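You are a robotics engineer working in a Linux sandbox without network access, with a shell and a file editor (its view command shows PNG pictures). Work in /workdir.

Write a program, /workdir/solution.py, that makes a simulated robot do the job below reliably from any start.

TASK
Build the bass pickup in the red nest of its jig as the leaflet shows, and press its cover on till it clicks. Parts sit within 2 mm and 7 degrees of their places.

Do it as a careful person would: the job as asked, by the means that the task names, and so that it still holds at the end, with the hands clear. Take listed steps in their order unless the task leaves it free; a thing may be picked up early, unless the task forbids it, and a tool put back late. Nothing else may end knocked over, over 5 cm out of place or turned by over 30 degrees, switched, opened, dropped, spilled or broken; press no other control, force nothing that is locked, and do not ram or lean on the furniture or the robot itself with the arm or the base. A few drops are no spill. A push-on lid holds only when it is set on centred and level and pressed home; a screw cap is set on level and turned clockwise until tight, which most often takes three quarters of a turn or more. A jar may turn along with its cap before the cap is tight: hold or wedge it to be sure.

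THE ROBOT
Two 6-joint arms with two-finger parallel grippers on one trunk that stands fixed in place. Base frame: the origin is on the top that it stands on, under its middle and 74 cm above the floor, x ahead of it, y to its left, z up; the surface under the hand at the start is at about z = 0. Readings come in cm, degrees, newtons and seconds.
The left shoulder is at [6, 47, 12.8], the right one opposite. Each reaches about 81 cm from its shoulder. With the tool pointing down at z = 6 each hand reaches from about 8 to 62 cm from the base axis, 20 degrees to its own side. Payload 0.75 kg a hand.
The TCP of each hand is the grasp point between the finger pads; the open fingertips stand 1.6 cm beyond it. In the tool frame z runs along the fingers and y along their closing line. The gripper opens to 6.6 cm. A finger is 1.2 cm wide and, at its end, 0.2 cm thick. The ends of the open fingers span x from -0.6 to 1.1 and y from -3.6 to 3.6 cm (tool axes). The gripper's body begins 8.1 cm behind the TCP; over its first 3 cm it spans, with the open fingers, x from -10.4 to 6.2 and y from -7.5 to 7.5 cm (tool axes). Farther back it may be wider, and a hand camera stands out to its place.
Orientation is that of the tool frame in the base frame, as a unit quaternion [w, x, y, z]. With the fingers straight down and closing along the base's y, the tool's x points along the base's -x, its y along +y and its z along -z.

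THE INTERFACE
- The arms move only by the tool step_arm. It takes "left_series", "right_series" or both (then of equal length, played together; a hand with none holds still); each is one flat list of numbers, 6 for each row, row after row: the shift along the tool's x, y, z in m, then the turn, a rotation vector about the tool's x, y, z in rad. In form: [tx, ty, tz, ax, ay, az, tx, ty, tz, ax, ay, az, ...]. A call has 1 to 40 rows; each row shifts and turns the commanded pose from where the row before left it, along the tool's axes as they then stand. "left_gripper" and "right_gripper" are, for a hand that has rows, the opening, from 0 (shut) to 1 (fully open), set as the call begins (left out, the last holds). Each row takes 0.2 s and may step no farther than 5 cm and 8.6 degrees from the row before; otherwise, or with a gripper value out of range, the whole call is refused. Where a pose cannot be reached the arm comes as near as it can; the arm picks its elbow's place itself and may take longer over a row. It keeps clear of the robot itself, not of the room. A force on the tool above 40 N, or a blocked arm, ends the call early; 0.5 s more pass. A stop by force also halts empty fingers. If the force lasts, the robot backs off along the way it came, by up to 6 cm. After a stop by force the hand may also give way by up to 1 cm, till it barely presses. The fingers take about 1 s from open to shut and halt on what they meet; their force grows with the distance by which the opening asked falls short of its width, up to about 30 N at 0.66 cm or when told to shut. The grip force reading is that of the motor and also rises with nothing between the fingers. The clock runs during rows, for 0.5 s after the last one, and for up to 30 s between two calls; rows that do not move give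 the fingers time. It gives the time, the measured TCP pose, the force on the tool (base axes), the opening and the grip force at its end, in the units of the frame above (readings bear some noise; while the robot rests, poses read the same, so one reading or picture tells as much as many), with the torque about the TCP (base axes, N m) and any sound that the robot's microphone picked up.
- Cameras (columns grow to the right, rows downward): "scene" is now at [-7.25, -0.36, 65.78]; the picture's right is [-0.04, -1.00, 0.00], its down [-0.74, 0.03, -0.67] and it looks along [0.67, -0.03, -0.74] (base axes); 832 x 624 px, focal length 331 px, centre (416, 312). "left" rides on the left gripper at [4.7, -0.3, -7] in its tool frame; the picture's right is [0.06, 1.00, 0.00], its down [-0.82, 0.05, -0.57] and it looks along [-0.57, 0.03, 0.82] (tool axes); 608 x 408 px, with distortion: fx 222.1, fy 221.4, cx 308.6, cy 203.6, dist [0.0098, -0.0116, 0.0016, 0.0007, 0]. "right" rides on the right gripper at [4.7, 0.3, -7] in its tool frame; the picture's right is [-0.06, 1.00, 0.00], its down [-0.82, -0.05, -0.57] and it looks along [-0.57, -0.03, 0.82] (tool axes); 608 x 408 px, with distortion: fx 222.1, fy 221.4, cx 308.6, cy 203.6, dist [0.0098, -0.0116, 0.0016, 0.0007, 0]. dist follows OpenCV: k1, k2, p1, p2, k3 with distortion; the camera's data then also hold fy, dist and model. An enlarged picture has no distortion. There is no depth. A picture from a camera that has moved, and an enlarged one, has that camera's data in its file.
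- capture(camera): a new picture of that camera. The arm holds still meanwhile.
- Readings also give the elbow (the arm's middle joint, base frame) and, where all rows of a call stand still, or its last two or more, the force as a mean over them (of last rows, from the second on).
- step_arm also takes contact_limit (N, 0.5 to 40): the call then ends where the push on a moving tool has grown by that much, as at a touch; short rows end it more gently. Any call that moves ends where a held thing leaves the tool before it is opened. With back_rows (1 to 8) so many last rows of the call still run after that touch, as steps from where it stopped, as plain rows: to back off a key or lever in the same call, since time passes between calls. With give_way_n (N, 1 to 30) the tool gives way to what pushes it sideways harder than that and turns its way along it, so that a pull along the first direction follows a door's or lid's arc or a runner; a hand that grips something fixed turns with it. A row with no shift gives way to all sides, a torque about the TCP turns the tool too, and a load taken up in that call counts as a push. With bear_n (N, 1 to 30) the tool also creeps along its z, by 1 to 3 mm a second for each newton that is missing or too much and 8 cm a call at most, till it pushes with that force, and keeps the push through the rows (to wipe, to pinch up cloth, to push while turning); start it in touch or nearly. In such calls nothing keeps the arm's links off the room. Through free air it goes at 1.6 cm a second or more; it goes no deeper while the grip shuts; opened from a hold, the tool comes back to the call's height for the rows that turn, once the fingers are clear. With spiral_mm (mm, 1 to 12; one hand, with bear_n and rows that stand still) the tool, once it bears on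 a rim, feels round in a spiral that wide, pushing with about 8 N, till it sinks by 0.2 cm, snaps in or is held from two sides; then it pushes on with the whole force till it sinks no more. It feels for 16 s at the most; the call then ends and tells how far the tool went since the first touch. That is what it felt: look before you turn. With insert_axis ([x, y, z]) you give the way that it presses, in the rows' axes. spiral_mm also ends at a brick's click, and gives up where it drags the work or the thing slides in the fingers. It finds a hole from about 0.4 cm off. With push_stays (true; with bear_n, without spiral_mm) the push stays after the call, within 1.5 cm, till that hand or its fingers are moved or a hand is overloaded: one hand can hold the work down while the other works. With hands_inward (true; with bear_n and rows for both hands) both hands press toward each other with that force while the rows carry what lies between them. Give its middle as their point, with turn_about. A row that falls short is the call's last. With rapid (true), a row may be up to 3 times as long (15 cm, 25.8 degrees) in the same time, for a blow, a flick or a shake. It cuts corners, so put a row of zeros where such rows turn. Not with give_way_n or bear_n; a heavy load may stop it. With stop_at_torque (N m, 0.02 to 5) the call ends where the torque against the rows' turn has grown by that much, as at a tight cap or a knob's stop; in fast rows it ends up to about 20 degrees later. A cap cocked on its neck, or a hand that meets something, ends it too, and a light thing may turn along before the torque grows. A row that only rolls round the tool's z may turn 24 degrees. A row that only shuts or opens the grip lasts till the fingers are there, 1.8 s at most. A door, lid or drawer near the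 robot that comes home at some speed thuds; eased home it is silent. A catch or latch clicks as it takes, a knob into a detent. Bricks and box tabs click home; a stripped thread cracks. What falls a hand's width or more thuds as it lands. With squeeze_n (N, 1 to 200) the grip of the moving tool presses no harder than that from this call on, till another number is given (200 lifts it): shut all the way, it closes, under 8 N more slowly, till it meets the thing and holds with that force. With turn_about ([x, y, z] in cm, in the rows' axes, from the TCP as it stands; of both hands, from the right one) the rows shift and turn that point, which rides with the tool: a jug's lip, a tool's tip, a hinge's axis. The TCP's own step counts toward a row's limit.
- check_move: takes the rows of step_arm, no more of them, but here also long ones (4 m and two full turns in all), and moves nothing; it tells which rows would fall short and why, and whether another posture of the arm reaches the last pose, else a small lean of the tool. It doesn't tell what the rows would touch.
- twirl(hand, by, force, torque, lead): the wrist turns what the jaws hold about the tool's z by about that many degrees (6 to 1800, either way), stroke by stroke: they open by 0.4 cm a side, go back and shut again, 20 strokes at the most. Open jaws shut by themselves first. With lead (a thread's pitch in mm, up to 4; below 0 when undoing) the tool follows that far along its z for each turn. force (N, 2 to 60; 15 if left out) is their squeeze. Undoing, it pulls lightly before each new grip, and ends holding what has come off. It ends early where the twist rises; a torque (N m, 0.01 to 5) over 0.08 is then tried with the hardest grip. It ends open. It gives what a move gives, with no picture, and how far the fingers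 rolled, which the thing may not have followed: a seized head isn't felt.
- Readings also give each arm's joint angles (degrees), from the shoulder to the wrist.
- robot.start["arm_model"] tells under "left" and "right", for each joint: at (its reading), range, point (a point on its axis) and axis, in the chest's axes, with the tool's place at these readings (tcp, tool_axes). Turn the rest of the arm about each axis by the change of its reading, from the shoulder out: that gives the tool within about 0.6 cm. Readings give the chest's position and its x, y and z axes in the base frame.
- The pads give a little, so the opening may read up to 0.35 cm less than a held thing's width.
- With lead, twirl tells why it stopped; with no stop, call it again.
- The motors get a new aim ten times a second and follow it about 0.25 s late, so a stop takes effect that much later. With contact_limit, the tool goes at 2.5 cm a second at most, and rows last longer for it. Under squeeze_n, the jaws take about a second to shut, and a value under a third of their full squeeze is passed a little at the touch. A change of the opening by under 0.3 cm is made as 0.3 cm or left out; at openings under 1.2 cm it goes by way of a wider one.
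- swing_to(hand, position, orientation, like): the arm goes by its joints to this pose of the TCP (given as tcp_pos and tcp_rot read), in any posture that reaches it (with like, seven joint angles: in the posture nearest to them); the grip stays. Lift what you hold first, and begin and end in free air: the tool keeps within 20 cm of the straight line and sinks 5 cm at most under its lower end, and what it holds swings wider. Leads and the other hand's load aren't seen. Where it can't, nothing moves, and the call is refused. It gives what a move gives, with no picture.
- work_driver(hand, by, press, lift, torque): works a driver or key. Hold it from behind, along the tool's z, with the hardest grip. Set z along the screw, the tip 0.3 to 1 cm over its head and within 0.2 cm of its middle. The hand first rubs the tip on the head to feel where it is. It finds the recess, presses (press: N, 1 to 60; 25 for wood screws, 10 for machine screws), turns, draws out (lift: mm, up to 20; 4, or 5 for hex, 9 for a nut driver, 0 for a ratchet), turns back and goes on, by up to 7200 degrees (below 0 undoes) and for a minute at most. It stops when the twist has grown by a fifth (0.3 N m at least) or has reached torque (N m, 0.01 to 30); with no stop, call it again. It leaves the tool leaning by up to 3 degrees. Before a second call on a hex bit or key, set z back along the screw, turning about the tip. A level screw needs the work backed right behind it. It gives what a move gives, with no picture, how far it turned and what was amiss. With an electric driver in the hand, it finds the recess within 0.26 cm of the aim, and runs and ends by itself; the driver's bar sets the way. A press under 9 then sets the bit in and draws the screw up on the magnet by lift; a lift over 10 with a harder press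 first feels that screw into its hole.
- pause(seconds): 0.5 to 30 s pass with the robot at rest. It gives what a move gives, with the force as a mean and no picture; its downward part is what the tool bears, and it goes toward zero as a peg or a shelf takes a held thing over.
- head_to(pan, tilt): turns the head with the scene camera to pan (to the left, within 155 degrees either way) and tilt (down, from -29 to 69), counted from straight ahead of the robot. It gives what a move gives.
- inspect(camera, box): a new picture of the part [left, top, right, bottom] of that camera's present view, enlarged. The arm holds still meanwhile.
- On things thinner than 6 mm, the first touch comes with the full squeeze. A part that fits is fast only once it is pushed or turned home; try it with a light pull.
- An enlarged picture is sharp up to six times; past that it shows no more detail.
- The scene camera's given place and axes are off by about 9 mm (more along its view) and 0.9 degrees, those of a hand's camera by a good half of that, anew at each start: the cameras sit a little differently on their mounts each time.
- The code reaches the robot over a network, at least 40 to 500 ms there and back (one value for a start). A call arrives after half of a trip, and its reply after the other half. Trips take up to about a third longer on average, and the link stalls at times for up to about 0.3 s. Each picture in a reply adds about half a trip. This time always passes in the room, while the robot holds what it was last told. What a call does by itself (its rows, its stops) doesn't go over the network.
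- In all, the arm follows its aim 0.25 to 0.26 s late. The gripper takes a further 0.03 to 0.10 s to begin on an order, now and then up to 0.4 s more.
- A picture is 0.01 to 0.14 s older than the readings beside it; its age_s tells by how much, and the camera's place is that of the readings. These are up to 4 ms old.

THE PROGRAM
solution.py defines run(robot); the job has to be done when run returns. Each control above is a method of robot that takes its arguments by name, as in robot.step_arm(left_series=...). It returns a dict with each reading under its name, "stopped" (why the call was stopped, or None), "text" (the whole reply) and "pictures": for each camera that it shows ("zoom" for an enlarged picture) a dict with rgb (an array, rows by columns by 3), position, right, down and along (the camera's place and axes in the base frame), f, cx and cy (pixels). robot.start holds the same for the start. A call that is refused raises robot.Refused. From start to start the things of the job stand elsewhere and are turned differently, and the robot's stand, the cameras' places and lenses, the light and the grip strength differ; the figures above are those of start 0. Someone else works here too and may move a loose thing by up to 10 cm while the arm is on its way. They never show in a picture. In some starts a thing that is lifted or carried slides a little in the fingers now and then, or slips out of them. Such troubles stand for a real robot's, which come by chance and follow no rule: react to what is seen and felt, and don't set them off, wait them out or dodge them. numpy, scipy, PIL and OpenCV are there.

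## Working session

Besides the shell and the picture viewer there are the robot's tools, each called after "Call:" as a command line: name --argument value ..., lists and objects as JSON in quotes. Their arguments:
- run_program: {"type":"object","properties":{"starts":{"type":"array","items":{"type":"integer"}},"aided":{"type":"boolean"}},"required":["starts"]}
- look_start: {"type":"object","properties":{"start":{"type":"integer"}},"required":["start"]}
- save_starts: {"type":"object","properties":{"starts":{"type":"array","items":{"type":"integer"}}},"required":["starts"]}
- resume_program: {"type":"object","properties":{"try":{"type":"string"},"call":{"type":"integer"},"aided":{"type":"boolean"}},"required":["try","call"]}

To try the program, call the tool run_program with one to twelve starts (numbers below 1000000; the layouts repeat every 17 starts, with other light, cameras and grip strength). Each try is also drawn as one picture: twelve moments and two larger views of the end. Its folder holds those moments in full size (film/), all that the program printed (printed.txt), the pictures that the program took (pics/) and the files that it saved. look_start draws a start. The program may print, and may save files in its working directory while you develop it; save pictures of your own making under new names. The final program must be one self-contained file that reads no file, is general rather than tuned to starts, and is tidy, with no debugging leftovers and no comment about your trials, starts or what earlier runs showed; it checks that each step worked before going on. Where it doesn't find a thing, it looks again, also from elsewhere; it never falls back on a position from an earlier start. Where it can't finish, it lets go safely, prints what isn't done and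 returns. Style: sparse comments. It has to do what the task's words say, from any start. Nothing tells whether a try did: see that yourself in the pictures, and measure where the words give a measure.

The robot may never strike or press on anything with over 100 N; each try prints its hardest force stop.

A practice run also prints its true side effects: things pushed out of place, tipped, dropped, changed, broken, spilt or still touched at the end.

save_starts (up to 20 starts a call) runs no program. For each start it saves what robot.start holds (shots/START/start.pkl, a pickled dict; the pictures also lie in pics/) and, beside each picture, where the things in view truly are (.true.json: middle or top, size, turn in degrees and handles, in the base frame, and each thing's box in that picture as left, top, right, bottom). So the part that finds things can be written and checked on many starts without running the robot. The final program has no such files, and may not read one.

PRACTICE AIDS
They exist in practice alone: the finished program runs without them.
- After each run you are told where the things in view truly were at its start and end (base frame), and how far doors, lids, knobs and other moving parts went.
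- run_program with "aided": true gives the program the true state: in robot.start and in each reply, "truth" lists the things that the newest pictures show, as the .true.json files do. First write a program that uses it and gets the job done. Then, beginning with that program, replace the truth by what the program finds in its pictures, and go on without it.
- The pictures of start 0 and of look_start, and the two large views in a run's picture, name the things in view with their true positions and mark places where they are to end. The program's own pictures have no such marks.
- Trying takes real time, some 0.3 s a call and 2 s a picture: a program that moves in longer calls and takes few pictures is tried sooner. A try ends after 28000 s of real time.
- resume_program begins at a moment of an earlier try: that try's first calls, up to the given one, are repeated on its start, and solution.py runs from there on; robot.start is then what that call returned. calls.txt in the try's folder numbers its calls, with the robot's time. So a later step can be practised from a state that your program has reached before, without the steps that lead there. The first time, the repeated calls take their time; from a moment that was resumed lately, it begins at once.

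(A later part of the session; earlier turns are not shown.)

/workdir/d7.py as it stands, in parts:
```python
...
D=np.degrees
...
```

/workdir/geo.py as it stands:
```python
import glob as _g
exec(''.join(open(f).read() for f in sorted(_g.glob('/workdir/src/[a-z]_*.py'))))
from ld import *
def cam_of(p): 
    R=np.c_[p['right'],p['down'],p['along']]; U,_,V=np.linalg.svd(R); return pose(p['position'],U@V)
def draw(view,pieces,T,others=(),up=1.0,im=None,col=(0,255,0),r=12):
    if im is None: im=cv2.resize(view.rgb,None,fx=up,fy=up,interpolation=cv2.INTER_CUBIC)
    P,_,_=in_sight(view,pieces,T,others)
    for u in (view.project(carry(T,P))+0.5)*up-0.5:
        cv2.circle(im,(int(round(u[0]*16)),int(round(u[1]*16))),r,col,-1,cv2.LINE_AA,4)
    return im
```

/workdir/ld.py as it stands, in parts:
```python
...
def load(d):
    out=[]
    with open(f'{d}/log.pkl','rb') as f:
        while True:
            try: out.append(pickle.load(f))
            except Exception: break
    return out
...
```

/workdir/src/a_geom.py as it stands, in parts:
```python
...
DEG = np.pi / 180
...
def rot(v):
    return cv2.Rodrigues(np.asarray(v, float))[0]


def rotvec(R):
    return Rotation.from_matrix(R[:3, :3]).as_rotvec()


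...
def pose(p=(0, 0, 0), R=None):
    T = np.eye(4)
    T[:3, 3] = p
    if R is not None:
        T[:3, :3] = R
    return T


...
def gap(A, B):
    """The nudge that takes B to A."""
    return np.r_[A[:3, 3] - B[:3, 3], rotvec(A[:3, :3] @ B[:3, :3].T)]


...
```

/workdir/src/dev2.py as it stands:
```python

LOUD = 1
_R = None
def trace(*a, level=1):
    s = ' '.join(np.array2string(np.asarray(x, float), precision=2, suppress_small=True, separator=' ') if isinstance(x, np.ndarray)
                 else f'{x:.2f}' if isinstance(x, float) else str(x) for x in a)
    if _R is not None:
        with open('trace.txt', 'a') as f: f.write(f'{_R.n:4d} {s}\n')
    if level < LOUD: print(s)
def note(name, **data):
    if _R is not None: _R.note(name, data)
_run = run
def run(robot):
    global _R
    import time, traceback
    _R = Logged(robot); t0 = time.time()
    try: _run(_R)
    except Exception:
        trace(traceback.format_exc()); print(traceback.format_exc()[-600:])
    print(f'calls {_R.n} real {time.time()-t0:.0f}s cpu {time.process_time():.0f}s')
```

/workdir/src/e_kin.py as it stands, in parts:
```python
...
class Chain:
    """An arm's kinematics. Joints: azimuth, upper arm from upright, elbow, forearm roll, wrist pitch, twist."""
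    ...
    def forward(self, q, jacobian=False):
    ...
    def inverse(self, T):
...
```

View /workdir/v/a.png

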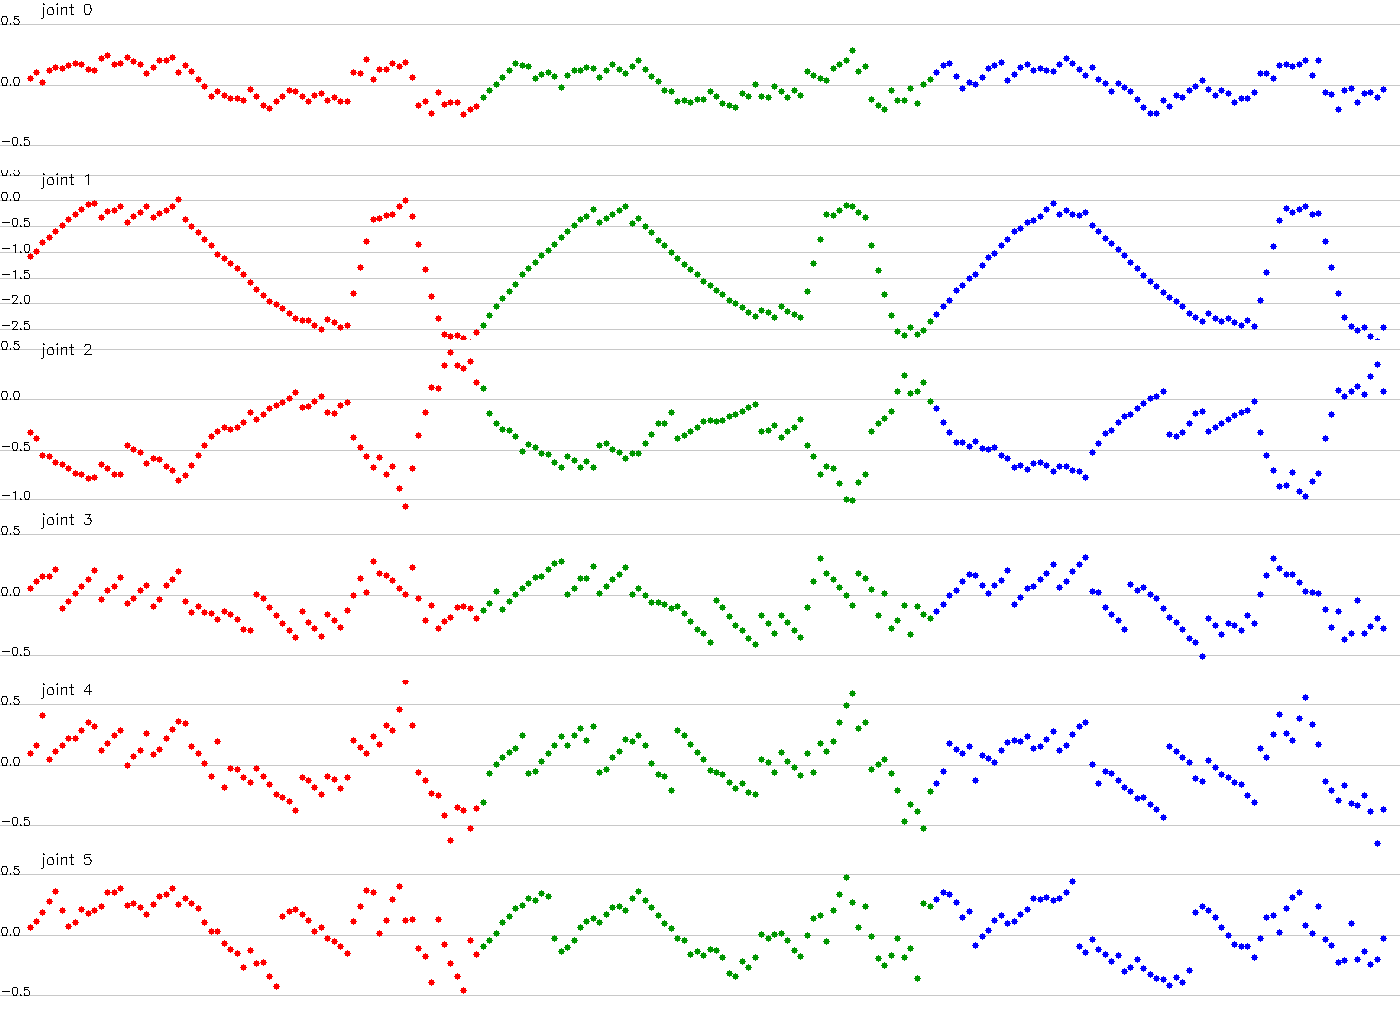

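```bash
cd /workdir && cat > d11.py <<'EOF'
from d7 import *
L=load(sys.argv[1]); K=Chain(L[0][3],'left'); X=[(e[3],L[i-1][3]) for i,e in enumerate(L) if e[1]=='note' and e[2]=='x']
f=lambda v:' '.join(f'{x:5.2f}' if abs(x)>=.025 else '    .' for x in v)
for n in range(int(sys.argv[2]),int(sys.argv[3])):
    (x,r),(p,_)=X[n],X[n-1]
    print(n,f(D(x['q']-p['q'])),'|',f(gap(K.forward(x['q']),K.forward(p['q']))*[10,10,10,57,57,57]),'| c-q',f(D(x['cmd']-x['q'])),'|',f(gap(K.forward(x['cmd']),K.forward(x['q']))[3:]*57.3))
EOF
python3 d11.py runs/011_start0 1 71
```

```text
1     .     .     .     .     .     . |     .     . -0.10     .     .     . | c-q  0.11 -0.99 -0.38  0.11  0.16  0.11 | -0.91 -0.79 -0.03
2  0.14 -0.04  0.09     . -0.18     . |  1.12  0.56 -0.09 -0.09 -0.10  0.15 | c-q     . -0.80 -0.55  0.15  0.41  0.18 | -0.68 -0.68 -0.20
3 -0.04  0.03 -0.05  0.06  0.41 -0.03 | -0.81  0.93     .  0.35  0.19 -0.03 | c-q  0.12 -0.71 -0.56  0.15  0.05  0.28 | -0.91 -0.84 -0.19
4  0.04     .     .     .     .     . |  0.30  0.20  0.10     .     .  0.06 | c-q  0.14 -0.59 -0.62  0.21  0.11  0.36 | -0.77 -0.81 -0.26
5  0.06     .     .  0.38     .  0.21 |  1.51  0.99  0.09  0.20 -0.30 -0.24 | c-q  0.13 -0.48 -0.64 -0.11  0.16  0.20 | -0.84 -0.48 -0.04
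6  0.03     .     .     .     .  0.20 |  0.29  0.10     .     .     . -0.16 | c-q  0.16 -0.37 -0.68 -0.06  0.22  0.07 | -0.70 -0.45  0.10
7  0.04     . -0.04     .  0.08     . |  0.22  0.29     .  0.05  0.04     . | c-q  0.17 -0.26 -0.74     .  0.21  0.10 | -0.63 -0.47  0.07
8  0.06     . -0.03     .     . -0.05 |  0.49  0.11     .     .     .  0.11 | c-q  0.17 -0.17 -0.75  0.07  0.28  0.21 | -0.47 -0.43 -0.06
9  0.11     .     .     .     .  0.10 |  0.79  0.41 -0.10     .     .     . | c-q  0.13 -0.07 -0.79  0.13  0.35  0.17 | -0.33 -0.40 -0.08
10  0.07  0.11 -0.07     .  0.09  0.04 |  0.40  0.30 -0.51  0.09  0.08  0.04 | c-q  0.12 -0.06 -0.77  0.20  0.32  0.20 | -0.29 -0.46 -0.12
11 -0.04  0.38 -0.18  0.30  0.27     . |  0.41  0.59 -2.09  0.54  0.04 -0.14 | c-q  0.22 -0.32 -0.64 -0.04  0.12  0.23 | -0.71 -0.47     .
12  0.04     .     .     .     . -0.06 |  0.30  0.11     .     .     .  0.10 | c-q  0.24 -0.21 -0.69  0.04  0.18  0.35 | -0.56 -0.45 -0.12
13  0.13  0.11 -0.03     .     .  0.06 |  0.98  0.60 -0.70  0.07  0.03  0.06 | c-q  0.17 -0.18 -0.74  0.07  0.25  0.35 | -0.50 -0.45 -0.20
14  0.04  0.03 -0.04     .     .     . |  0.31  0.09     .     .     .     . | c-q  0.18 -0.10 -0.75  0.14  0.29  0.38 | -0.37 -0.44 -0.24
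15     .  0.45 -0.35  0.27  0.35  0.21 |  1.01  0.41 -1.80  0.51  0.06 -0.25 | c-q  0.23 -0.42 -0.46 -0.07     .  0.24 | -0.75 -0.47     .
16  0.10     .     .     .     .  0.05 |  0.79  0.40     .     .     .  0.05 | c-q  0.19 -0.31 -0.50 -0.03  0.07  0.26 | -0.61 -0.41 -0.06
17  0.08     .     .     .     .  0.09 |  0.50  0.31 -0.10     .     .     . | c-q  0.17 -0.22 -0.53  0.04  0.12  0.23 | -0.48 -0.40 -0.06
18  0.14     .  0.03     . -0.06  0.12 |  1.00  0.69 -0.20     .     .     . | c-q  0.09 -0.10 -0.63  0.08  0.26  0.17 | -0.34 -0.35 -0.09
19     .  0.35 -0.12  0.23  0.23 -0.03 |  0.40  0.80 -2.21  0.50  0.10 -0.03 | c-q  0.14 -0.33 -0.58 -0.09  0.09  0.25 | -0.71 -0.42 -0.08
20     .  0.04 -0.05     .     .     . |  0.11 -0.11 -0.09     .     .     . | c-q  0.20 -0.24 -0.60 -0.03  0.13  0.31 | -0.59 -0.39 -0.10
21  0.07  0.07     . -0.05 -0.03  0.04 |  0.31  0.19 -0.60     .  0.07  0.04 | c-q  0.20 -0.19 -0.67  0.08  0.22  0.34 | -0.47 -0.43 -0.15
22  0.03  0.03     .     .     .     . |  0.29  0.10 -0.19     .     .     . | c-q  0.23 -0.11 -0.70  0.12  0.29  0.38 | -0.34 -0.40 -0.18
23  0.19     .  0.04     .     .  0.20 |  1.11  1.09 -0.10     .  0.03     . | c-q  0.10     . -0.81  0.19  0.36  0.25 | -0.23 -0.40 -0.19
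24     .  0.49 -0.10  0.30  0.07     . |  0.78  0.62 -3.41  0.53  0.05 -0.08 | c-q  0.16 -0.35 -0.75 -0.05  0.34  0.30 | -0.64 -0.41 -0.12
25     .  0.03 -0.06  0.04  0.14     . | -0.09  0.20  0.10  0.11  0.03     . | c-q  0.11 -0.49 -0.65 -0.15  0.15  0.26 | -0.88 -0.48 -0.10
26     .     . -0.03 -0.12     . -0.03 | -0.20 -0.39  0.10 -0.10  0.07  0.06 | c-q  0.05 -0.61 -0.55 -0.10  0.09  0.22 | -0.91 -0.57 -0.14
27     .     . -0.05     .  0.03  0.06 |  0.11 -0.10  0.10     .     . -0.04 | c-q     . -0.75 -0.45 -0.14     .  0.11 | -1.03 -0.60 -0.08
28     .     .     . -0.05  0.05     . | -0.10     .  0.11     .  0.06     . | c-q -0.09 -0.87 -0.37 -0.15 -0.10  0.03 | -1.16 -0.69 -0.09
29 -0.09     .  0.04     . -0.36 -0.06 |     . -1.33 -0.41 -0.25 -0.17 -0.04 | c-q -0.06 -1.03 -0.32 -0.20  0.19  0.03 | -1.04 -0.54 -0.03
30 -0.03     .     . -0.12  0.32  0.04 | -1.20  0.50  0.19  0.17  0.28 -0.03 | c-q -0.08 -1.13 -0.28 -0.14 -0.18 -0.07 | -1.34 -0.85     .
31 -0.03 -0.04  0.10 -0.03 -0.23     . | -0.10 -0.52 -0.20 -0.16 -0.08     . | c-q -0.11 -1.21 -0.30 -0.16 -0.03 -0.12 | -1.32 -0.80  0.05
32 -0.06     .     .     . -0.03 -0.03 | -0.40 -0.38 -0.08 -0.03     . -0.03 | c-q -0.11 -1.32 -0.27 -0.20 -0.04 -0.15 | -1.42 -0.83  0.09
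33 -0.05     .     .  0.03     .  0.05 | -0.31 -0.12     .  0.03     . -0.11 | c-q -0.12 -1.43 -0.23 -0.29 -0.10 -0.27 | -1.58 -0.84  0.22
34 -0.16  0.03 -0.04 -0.05     . -0.20 | -0.99 -1.07     . -0.05     .  0.06 | c-q -0.03 -1.58 -0.12 -0.29 -0.15 -0.13 | -1.65 -0.88  0.17
35     .     .  0.15 -0.36 -0.19  0.05 | -0.93 -0.58 -0.91 -0.23  0.27  0.06 | c-q -0.10 -1.72 -0.19     . -0.03 -0.23 | -1.56 -1.17  0.13
36     .     .     . -0.03     . -0.08 | -0.09     .     .     .     .  0.09 | c-q -0.17 -1.84 -0.14 -0.03 -0.09 -0.22 | -1.68 -1.22  0.06
37 -0.03     .     .     .     .  0.06 | -0.20 -0.10  0.10     .     . -0.10 | c-q -0.20 -1.95 -0.09 -0.10 -0.16 -0.34 | -1.82 -1.23  0.17
38 -0.11 -0.04     .     .  0.03     . | -0.79 -0.41  0.29     .     . -0.14 | c-q -0.14 -2.02 -0.06 -0.17 -0.24 -0.43 | -1.96 -1.26  0.33
39 -0.11 -0.04  0.04     . -0.04 -0.64 | -0.70 -0.51  0.12     . -0.06  0.52 | c-q -0.09 -2.09 -0.03 -0.24 -0.27  0.15 | -2.06 -1.23 -0.19
40 -0.11 -0.03     .     .     . -0.10 | -0.71 -0.58  0.19 -0.04     .     . | c-q -0.05 -2.18     . -0.29 -0.30  0.19 | -2.16 -1.23 -0.17
41 -0.04     .     .     .     . -0.07 | -0.30 -0.11  0.10     .     .  0.03 | c-q -0.06 -2.29  0.07 -0.35 -0.38  0.21 | -2.29 -1.26 -0.18
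42     . -0.09  0.22 -0.27 -0.34     . | -0.80 -0.79 -0.41 -0.33  0.08  0.07 | c-q -0.10 -2.32 -0.08 -0.14 -0.10  0.17 | -2.10 -1.37 -0.23
43     . -0.13  0.04  0.03 -0.03     . | -0.09 -0.03  0.81 -0.08 -0.09     . | c-q -0.14 -2.31 -0.07 -0.23 -0.13  0.12 | -2.15 -1.30 -0.20
44 -0.11     .     .     .     .  0.03 | -0.69 -0.59  0.19 -0.03     . -0.13 | c-q -0.09 -2.41     . -0.28 -0.18  0.03 | -2.26 -1.32 -0.05
45 -0.08 -0.03     .     .     . -0.09 | -0.51 -0.30  0.11     .     .     . | c-q -0.07 -2.50  0.03 -0.34 -0.25  0.06 | -2.39 -1.32 -0.05
46     . -0.32  0.24 -0.24 -0.22  0.03 | -0.81 -0.29  1.39 -0.38     .  0.03 | c-q -0.13 -2.31 -0.13 -0.16 -0.09 -0.03 | -2.14 -1.36 -0.06
47 -0.09 -0.06  0.06     . -0.03 -0.04 | -0.68 -0.31  0.22 -0.03     . -0.04 | c-q -0.11 -2.37 -0.13 -0.21 -0.12 -0.05 | -2.24 -1.37     .
48     .     . -0.03     .     .     . | -0.10 -0.19  0.29 -0.03     .     . | c-q -0.14 -2.45 -0.06 -0.27 -0.19 -0.09 | -2.34 -1.38     .
49 -0.07 -0.15     . -0.20 -0.15     . | -0.69 -1.11  1.09 -0.33     .     . | c-q -0.13 -2.42     . -0.13 -0.10 -0.15 | -2.14 -1.39  0.05
50     . -0.13  0.10  0.12 -0.05     . |  0.29  0.51  0.52     . -0.14     . | c-q  0.10 -1.80 -0.37     .  0.20  0.11 | -1.59 -1.16     .
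51  0.26     . -0.16  0.11  0.32  0.12 |  1.78  1.71  0.79  0.19     .  0.10 | c-q  0.10 -1.30 -0.48  0.14  0.15  0.24 | -1.24 -1.07 -0.17
52  0.13     . -0.15  0.37  0.29  0.11 |  1.72  1.59  0.91  0.31 -0.21 -0.07 | c-q  0.21 -0.79 -0.56     .  0.10  0.37 | -1.00 -0.76 -0.17
53  0.41  0.07 -0.15     .  0.12  0.28 |  2.82  1.78  0.20  0.03  0.03  0.14 | c-q  0.05 -0.35 -0.68  0.27  0.23  0.35 | -0.48 -0.68 -0.37
54  0.16  0.49 -0.35  0.34  0.31  0.58 |  2.20  1.22 -2.21  0.56  0.03 -0.50 | c-q  0.13 -0.35 -0.58  0.18  0.17     . | -0.50 -0.59  0.08
55  0.26  0.42 -0.06  0.27  0.07  0.15 |  2.27  2.01 -3.10  0.50  0.06  0.04 | c-q  0.12 -0.28 -0.74  0.16  0.33  0.12 | -0.46 -0.54 -0.03
56  0.20  0.49 -0.33  0.29  0.30  0.07 |  2.22  1.38 -2.29  0.54  0.06  0.05 | c-q  0.17 -0.27 -0.67  0.12  0.28  0.29 | -0.46 -0.48 -0.14
57  0.27  0.35 -0.05  0.32  0.08  0.14 |  2.39  2.20 -2.51  0.48     .  0.04 | c-q  0.15 -0.12 -0.88  0.05  0.46  0.40 | -0.40 -0.35 -0.25
58  0.22  0.38 -0.07  0.30     .  0.53 |  2.20  1.71 -2.69  0.43     . -0.39 | c-q  0.18     . -1.07     .  0.69  0.12 | -0.28 -0.23  0.08
59  0.37  0.81 -0.60  0.03  0.59  0.24 |  2.60  1.70 -3.50  0.64  0.48  0.14 | c-q  0.06 -0.31 -0.68  0.23  0.32  0.13 | -0.39 -0.58 -0.12
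60     .  0.04 -0.10     .  0.15     . | -0.10     .  0.19  0.08  0.05     . | c-q -0.17 -0.85 -0.35 -0.03 -0.06 -0.11 | -1.01 -0.76 -0.05
61 -0.28     .     . -0.07 -0.19 -0.19 | -1.60 -1.98     . -0.18 -0.08 -0.07 | c-q -0.14 -1.33 -0.12 -0.21 -0.12 -0.17 | -1.37 -0.82  0.09
62 -0.15     .     . -0.38 -0.15 -0.03 | -1.71 -1.89 -0.31 -0.31  0.21     . | c-q -0.24 -1.85  0.13 -0.09 -0.24 -0.40 | -1.60 -1.15  0.17
63 -0.42 -0.07  0.25 -0.06 -0.22 -0.77 | -3.09 -1.91 -0.69 -0.05 -0.04  0.35 | c-q -0.06 -2.28  0.12 -0.28 -0.25  0.13 | -2.09 -1.24 -0.12
64 -0.16 -0.19     . -0.31 -0.09 -0.05 | -1.60 -1.70  1.40 -0.39  0.07     . | c-q -0.16 -2.59  0.35 -0.22 -0.41 -0.08 | -2.25 -1.43 -0.03
65 -0.27 -0.45  0.13 -0.28 -0.05 -0.10 | -2.58 -1.81  2.99 -0.45     . -0.09 | c-q -0.14 -2.64  0.48 -0.19 -0.62 -0.23 | -2.34 -1.53  0.13
66 -0.25 -0.52  0.37 -0.34 -0.52 -0.14 | -2.32 -2.18  2.31 -0.73 -0.15     . | c-q -0.14 -2.61  0.35 -0.10 -0.35 -0.34 | -2.16 -1.48  0.22
67 -0.16 -0.43  0.28 -0.26 -0.22 -0.14 | -1.90 -1.00  2.10 -0.44 -0.03  0.05 | c-q -0.24 -2.68  0.32 -0.10 -0.38 -0.46 | -2.26 -1.55  0.24
68 -0.29 -0.43  0.18 -0.24 -0.11 -0.67 | -2.70 -1.70  2.60 -0.41 -0.05  0.44 | c-q -0.20 -2.74  0.38 -0.11 -0.52 -0.04 | -2.39 -1.61 -0.13
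69 -0.26 -0.69  0.46 -0.16 -0.41 -0.12 | -2.39 -1.22  3.21 -0.60 -0.25 -0.10 | c-q -0.18 -2.56  0.17 -0.19 -0.35 -0.16 | -2.33 -1.45  0.03
70     . -0.03     .     .     .     . | -0.19     .  0.19     .     .     . | c-q -0.11 -2.42  0.11 -0.13 -0.31 -0.10 | -2.20 -1.43     .
```

```bash
cd /workdir && cat > d12.py <<'EOF'
from d7 import *
import warnings; warnings.simplefilter('ignore')
L=load('runs/011_start0'); K=Chain(L[0][3],'left'); X=[e[3] for e in L if e[1]=='note' and e[2]=='x']
C=[K.forward(x['cmd']) for x in X]; Q=D(np.array([x['q'] for x in X]))
def score(Ts):
    c=D(np.array([K.inverse(T) for T in Ts])); out=[]
    for j in range(6):
        best=9
        for w in np.array([.1,1.0,.3,.05,.05,.05])[j]+np.arange(8)*.03:
            for m in np.array([0,-1.3,-.3,0,0,0])[j]+np.arange(-3,4)*.03:
                p=np.clip(Q[:-1,j],c[1:,j]-m-w,c[1:,j]-m+w); best=min(best,np.std(p-Q[1:,j]))
        out.append(best)
    return np.array(out)
def fix(M): U,_,V=np.linalg.svd(M); return U@V
r=lambda v,s:np.round(np.asarray(v)/s)*s
reps={'none':lambda R,s:R,'quat':lambda R,s:Rotation.from_quat(r(Rotation.from_matrix(R).as_quat(),s)).as_matrix(),'rotvec':lambda R,s:rot(r(rotvec(R),s)),'mat':lambda R,s:fix(r(R,s))}
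for o in ('xyz','XYZ','zyx','zxz','zyz'): reps['e'+o]=lambda R,s,o=o:Rotation.from_euler(o,r(Rotation.from_matrix(R).as_euler(o),s)).as_matrix()
res=[]
for name,f in reps.items():
    for s in ([1] if name=='none' else (.001,.002,.003,.005,.01,.1*DEG,.5*DEG,1*DEG)):
        for ps in (1e-6,.05,.1):
            v=score([pose(r(T[:3,3],ps),f(T[:3,:3],s)) for T in C]); res.append((v.sum(),name,s,ps,v))
for x in sorted(res,key=lambda x:x[0])[:8]+[x for x in res if x[1]=='none']: print(x[1:])
EOF
python3 d12.py
```

```text
('rotvec', 0.001, 1e-06, array([0.05, 0.08, 0.1 , 0.09, 0.13, 0.11]))
('rotvec', 0.001, 0.05, array([0.06, 0.08, 0.1 , 0.09, 0.13, 0.11]))
('ezxz', 0.001, 1e-06, array([0.05, 0.08, 0.1 , 0.09, 0.13, 0.11]))
('rotvec', 0.0017453292519943296, 1e-06, array([0.05, 0.08, 0.1 , 0.09, 0.13, 0.12]))
('none', 1, 1e-06, array([0.05, 0.08, 0.1 , 0.09, 0.13, 0.11]))
('mat', 0.001, 1e-06, array([0.05, 0.08, 0.1 , 0.09, 0.13, 0.11]))
('ezxz', 0.001, 0.05, array([0.06, 0.08, 0.1 , 0.09, 0.13, 0.11]))
('exyz', 0.002, 1e-06, array([0.06, 0.08, 0.1 , 0.1 , 0.13, 0.11]))
('none', 1, 1e-06, array([0.05, 0.08, 0.1 , 0.09, 0.13, 0.11]))
('none', 1, 0.05, array([0.06, 0.08, 0.1 , 0.09, 0.13, 0.11]))
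('none', 1, 0.1, array([0.07, 0.08, 0.11, 0.09, 0.13, 0.11]))
```

```bash
cd /workdir && ls && wc -l src/*.py && cat build.py && cat src/a_geom.py src/b_shape.py
```

```text
build.py
cal.pkl
d1.py
d10.py
d11.py
d12.py
d2.py
d3.py
d4.py
d5.py
d6.py
d7.py
d8.py
d9.py
fing.pkl
geo.py
jigfit.pkl
kin.py
ld.py
pics
pl.py
runs
shots
solution.py
src
src_old
start0
sv.py
t1.py
t2.py
t3.py
t4.py
t5.py
t6.py
t7.py
t8.py
t9.py
tl.py
tl.txt
v
  107 src/a_geom.py
  122 src/b_shape.py
  127 src/c_models.py
  211 src/d_vision.py
   20 src/dev.py
   20 src/dev2.py
   10 src/e1.py
   42 src/e2.py
   35 src/e3.py
   42 src/e4.py
   14 src/e5.py
   57 src/e_kin.py
   26 src/exp_base.py
  234 src/f_arm.py
   85 src/g_rig.py
  223 src/h_survey.py
  142 src/i_plan.py
  365 src/j_job.py
 1882 total
import glob,sys,re
final=len(sys.argv)>1 and sys.argv[1]=='final'
src=''.join(open(f).read() for f in sorted(glob.glob('/workdir/src/[a-z]_*.py')))
if final:
    src=''.join(l for l in src.splitlines(True) if not l.rstrip().endswith('#DEV'))
    src=re.sub(r'\n{4,}','\n\n\n',src).rstrip()+'\n'
else:
    src+=open('/workdir/src/dev.py').read()+open('/workdir/src/dev2.py').read()
    for f in sys.argv[1:]: src+=open(f).read()
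open('/workdir/solution.py','w').write(src)
compile(src,'solution.py','exec'); print(len(src.splitlines()),'lines')
"""Builds the bass pickup in the red nest of its jig. Lengths are in cm, angles in radians."""
import functools
import itertools

import cv2
import numpy as np
from scipy.spatial.transform import Rotation

DEG = np.pi / 180
UP = np.array([0.0, 0.0, 1.0])
HERE = np.eye(4)
SIDES = (-1, 1)


# ---------------------------------------------------------------- rigid poses

def rot(v):
    return cv2.Rodrigues(np.asarray(v, float))[0]


def rotvec(R):
    return Rotation.from_matrix(R[:3, :3]).as_rotvec()


def about_y(a):
    return np.array([[np.cos(a), 0, np.sin(a)], [0, 1, 0], [-np.sin(a), 0, np.cos(a)]])


def about_z(a):
    return np.array([[np.cos(a), -np.sin(a), 0], [np.sin(a), np.cos(a), 0], [0, 0, 1]])


def pose(p=(0, 0, 0), R=None):
    T = np.eye(4)
    T[:3, 3] = p
    if R is not None:
        T[:3, :3] = R
    return T


def flat(x, y, z=0.0, yaw=0.0):
    return pose((x, y, z), about_z(yaw))


def inv(T):
    return pose(-T[:3, :3].T @ T[:3, 3], T[:3, :3].T)


def carry(T, P):
    return np.asarray(P, float) @ T[:3, :3].T + T[:3, 3]


def nudge(T, d):
    """Shifts T by d[:3] and turns it by d[3:] about its own origin, both in the outer frame's axes."""
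    return pose(T[:3, 3] + d[:3], rot(d[3:]) @ T[:3, :3])


def gap(A, B):
    """The nudge that takes B to A."""
    return np.r_[A[:3, 3] - B[:3, 3], rotvec(A[:3, :3] @ B[:3, :3].T)]


def lever(arm):
    """Turns a nudge about one point into the same motion about a point that lies this far from it."""
    A = np.eye(6)
    A[:3, 3:] = np.cross(np.eye(3), arm).T
    return A


def both(R):
    """The rotation R as it acts on a nudge."""
    return np.kron(np.eye(2), R[:3, :3])


def lifted(T, dz):
    return pose(T[:3, 3] + UP * dz, T[:3, :3])


def yaw_of(T):
    return np.arctan2(T[1, 0], T[0, 0])


def lean_of(T):
    return np.arccos(np.clip(T[2, 2], -1, 1))


def wrap(a, period=2 * np.pi):
    return (a + period / 2) % period - period / 2


def unit(v):
    return v / (np.linalg.norm(v, axis=-1, keepdims=True) + 1e-12)


def norm(v):
    return float(np.linalg.norm(v))


def ramp(x, low, high):
    return np.clip((x - low) / (high - low), 0, 1)


def spread(xy, z, tilt, yaw):
    """Covariance of a pose from its standard deviations (cm, cm, degrees, degrees)."""
    return np.diag(np.r_[np.ones(2) * xy, z, np.ones(2) * tilt * DEG, yaw * DEG] ** 2)


# ---------------------------------------------------------------- models of the things

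class Outline:
    """A rectangle with round corners, which also serves for circles."""

    def __init__(self, length, width, radius=0.0, x=0.0, y=0.0):
        self.half = np.array([length, width]) / 2 - radius
        self.radius = radius
        self.mid = np.array([x, y])

    def distance(self, xy):
        q = np.abs(xy - self.mid) - self.half
        return np.linalg.norm(np.maximum(q, 0), axis=-1) + np.minimum(q.max(-1), 0) - self.radius

    def corners(self, count):
        a = (np.arange(4 * count) + 0.5) * np.pi / 2 / count
        n = np.c_[np.cos(a), np.sin(a)]
        return self.mid + np.sign(n) * self.half + n * self.radius, n

    def samples(self, step):
        P, N = [], []
        if self.radius > 0:
            p, n = self.corners(max(4, round(self.radius * 2.2 / step)))
            P.append(p)
            N.append(n)
        for k in (0, 1):
            if self.half[k] < 0.02:
                continue
            count = max(4, round(2 * self.half[k] / step))
            end = self.half[k] - (0.06 if self.radius == 0 else step / 2)
            for side in (-1, 1):
                p, n = np.zeros((count, 2)), np.zeros((count, 2))
                p[:, k] = np.linspace(-end, end, count)
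                p[:, 1 - k] = side * (self.half[1 - k] + self.radius)
                n[:, 1 - k] = side
                P.append(p + self.mid)
                N.append(n)
        return np.vstack(P), np.vstack(N)


def circle(radius, x=0.0, y=0.0):
    return Outline(2 * radius, 2 * radius, radius, x, y)


class Shape:
    """Sampled edges of a thing and its height map, which tells what it hides. Its origin is under its middle."""
    CELL = 0.025

    def __init__(self, name, length, width, height, step=0.2):
        self.name, self.step = name, step
        self.size = np.array([length, width, height])
        self.P, self.along, self.wall, self.facing = (np.zeros((0, 3)) for _ in range(4))
        self.weight = np.zeros(0)
        self.solids = []
        self.corner = -self.size[:2] / 2 - 0.1
        axes = [np.arange(c, -c, self.CELL) + self.CELL / 2 for c in self.corner]
        self.grid = np.stack(np.meshgrid(*axes, indexing="ij"), -1)
        self.top = np.full(self.grid.shape[:2], -99.0)

    def add(self, P, along, weight, wall=0.0, facing=0.0):
        self.P = np.vstack([self.P, P])
        self.along = np.vstack([self.along, np.broadcast_to(along, P.shape)])
        self.wall = np.vstack([self.wall, np.broadcast_to(wall, P.shape)])
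        self.facing = np.vstack([self.facing, np.broadcast_to(facing, P.shape)])
        self.weight = np.r_[self.weight, np.full(len(P), weight)]

    def edge(self, outline, z, weight=1.0, wall=0.0, keep=None):
        """A level edge; wall is the height of the face that rises from it, which has to be in view."""
        p, n = outline.samples(self.step)
        if keep is not None:
            p, n = p[keep(p)], n[keep(p)]
        if weight > 0:
            self.add(np.c_[p, np.full(len(p), z)], np.c_[-n[:, 1], n[:, 0], np.zeros(len(p))], weight, UP * wall)

    def uprights(self, outline, z0, z1, weight=1.0):
        """Sharp upright edges, or the lines where round walls turn out of view."""
        p, n = outline.corners(9 if outline.radius > 0 else 1)
        for z in np.linspace(z0 + 0.08, z1 - 0.08, max(2, round((z1 - z0) / self.step))):
            self.add(np.c_[p, np.full(len(p), z)], UP, weight, facing=np.c_[n, np.zeros(len(p))] * (outline.radius > 0))

    def fill(self, outline, z, margin=-0.025):
        self.top[outline.distance(self.grid) < margin] = z

    def block(self, outline, z0, z1, rim=1.0, foot=1.0):
        self.solids.append((outline, z1))
        self.fill(outline, z1)
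        self.edge(outline, z1, rim)
        self.edge(outline, z0, foot, z1 - z0)

    def pocket(self, outline, z0, z1, rim=1.0, foot=1.0):
        self.fill(outline, z0, 0.025)
        self.edge(outline, z1, rim)
        self.edge(outline, z0, foot, z1 - z0)

    def distance(self, P):
        """How far points (in this thing's frame) are from its bulk; below zero inside it."""
        return np.min([np.maximum(outline.distance(P[..., :2]), np.abs(P[..., 2] - top / 2) - top / 2)
                       for outline, top in self.solids], 0)

    def hull(self, step=1.0):
        """Points round the foot and the top of each of its solids."""
        rings = [np.vstack([outline.samples(step)[0], outline.corners(1)[0]]) for outline, _ in self.solids]
        return [np.vstack([np.c_[ring, np.full(len(ring), z)] for z in (0, top)])
                for ring, (_, top) in zip(rings, self.solids)]

    def hides(self, P, eye):
        """Which points (in this thing's frame) it hides from the eye."""
        ray = eye - P
        ray[np.abs(ray) < 1e-9] = 1e-9
        low = (np.r_[self.corner, 0] - P) / ray
        high = (np.r_[-self.corner, self.size[2]] - P) / ray
        enter = np.maximum(np.minimum(low, high).max(1), 0)
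        leave = np.minimum(np.maximum(low, high).min(1), 1)
        hidden = np.zeros(len(P), bool)
        i = np.flatnonzero(leave > enter)
        t = enter[i, None] + (leave - enter)[i, None] * np.linspace(0.015, 1, 28) ** 1.4
        Q = P[i, None] + ray[i, None] * t[..., None]
        cell = np.clip(((Q[..., :2] - self.corner) / self.CELL).astype(int), 0, np.array(self.top.shape) - 1)
        hidden[i] = (self.top[cell[..., 0], cell[..., 1]] > Q[..., 2] + 0.01).any(1)
        return hidden
```

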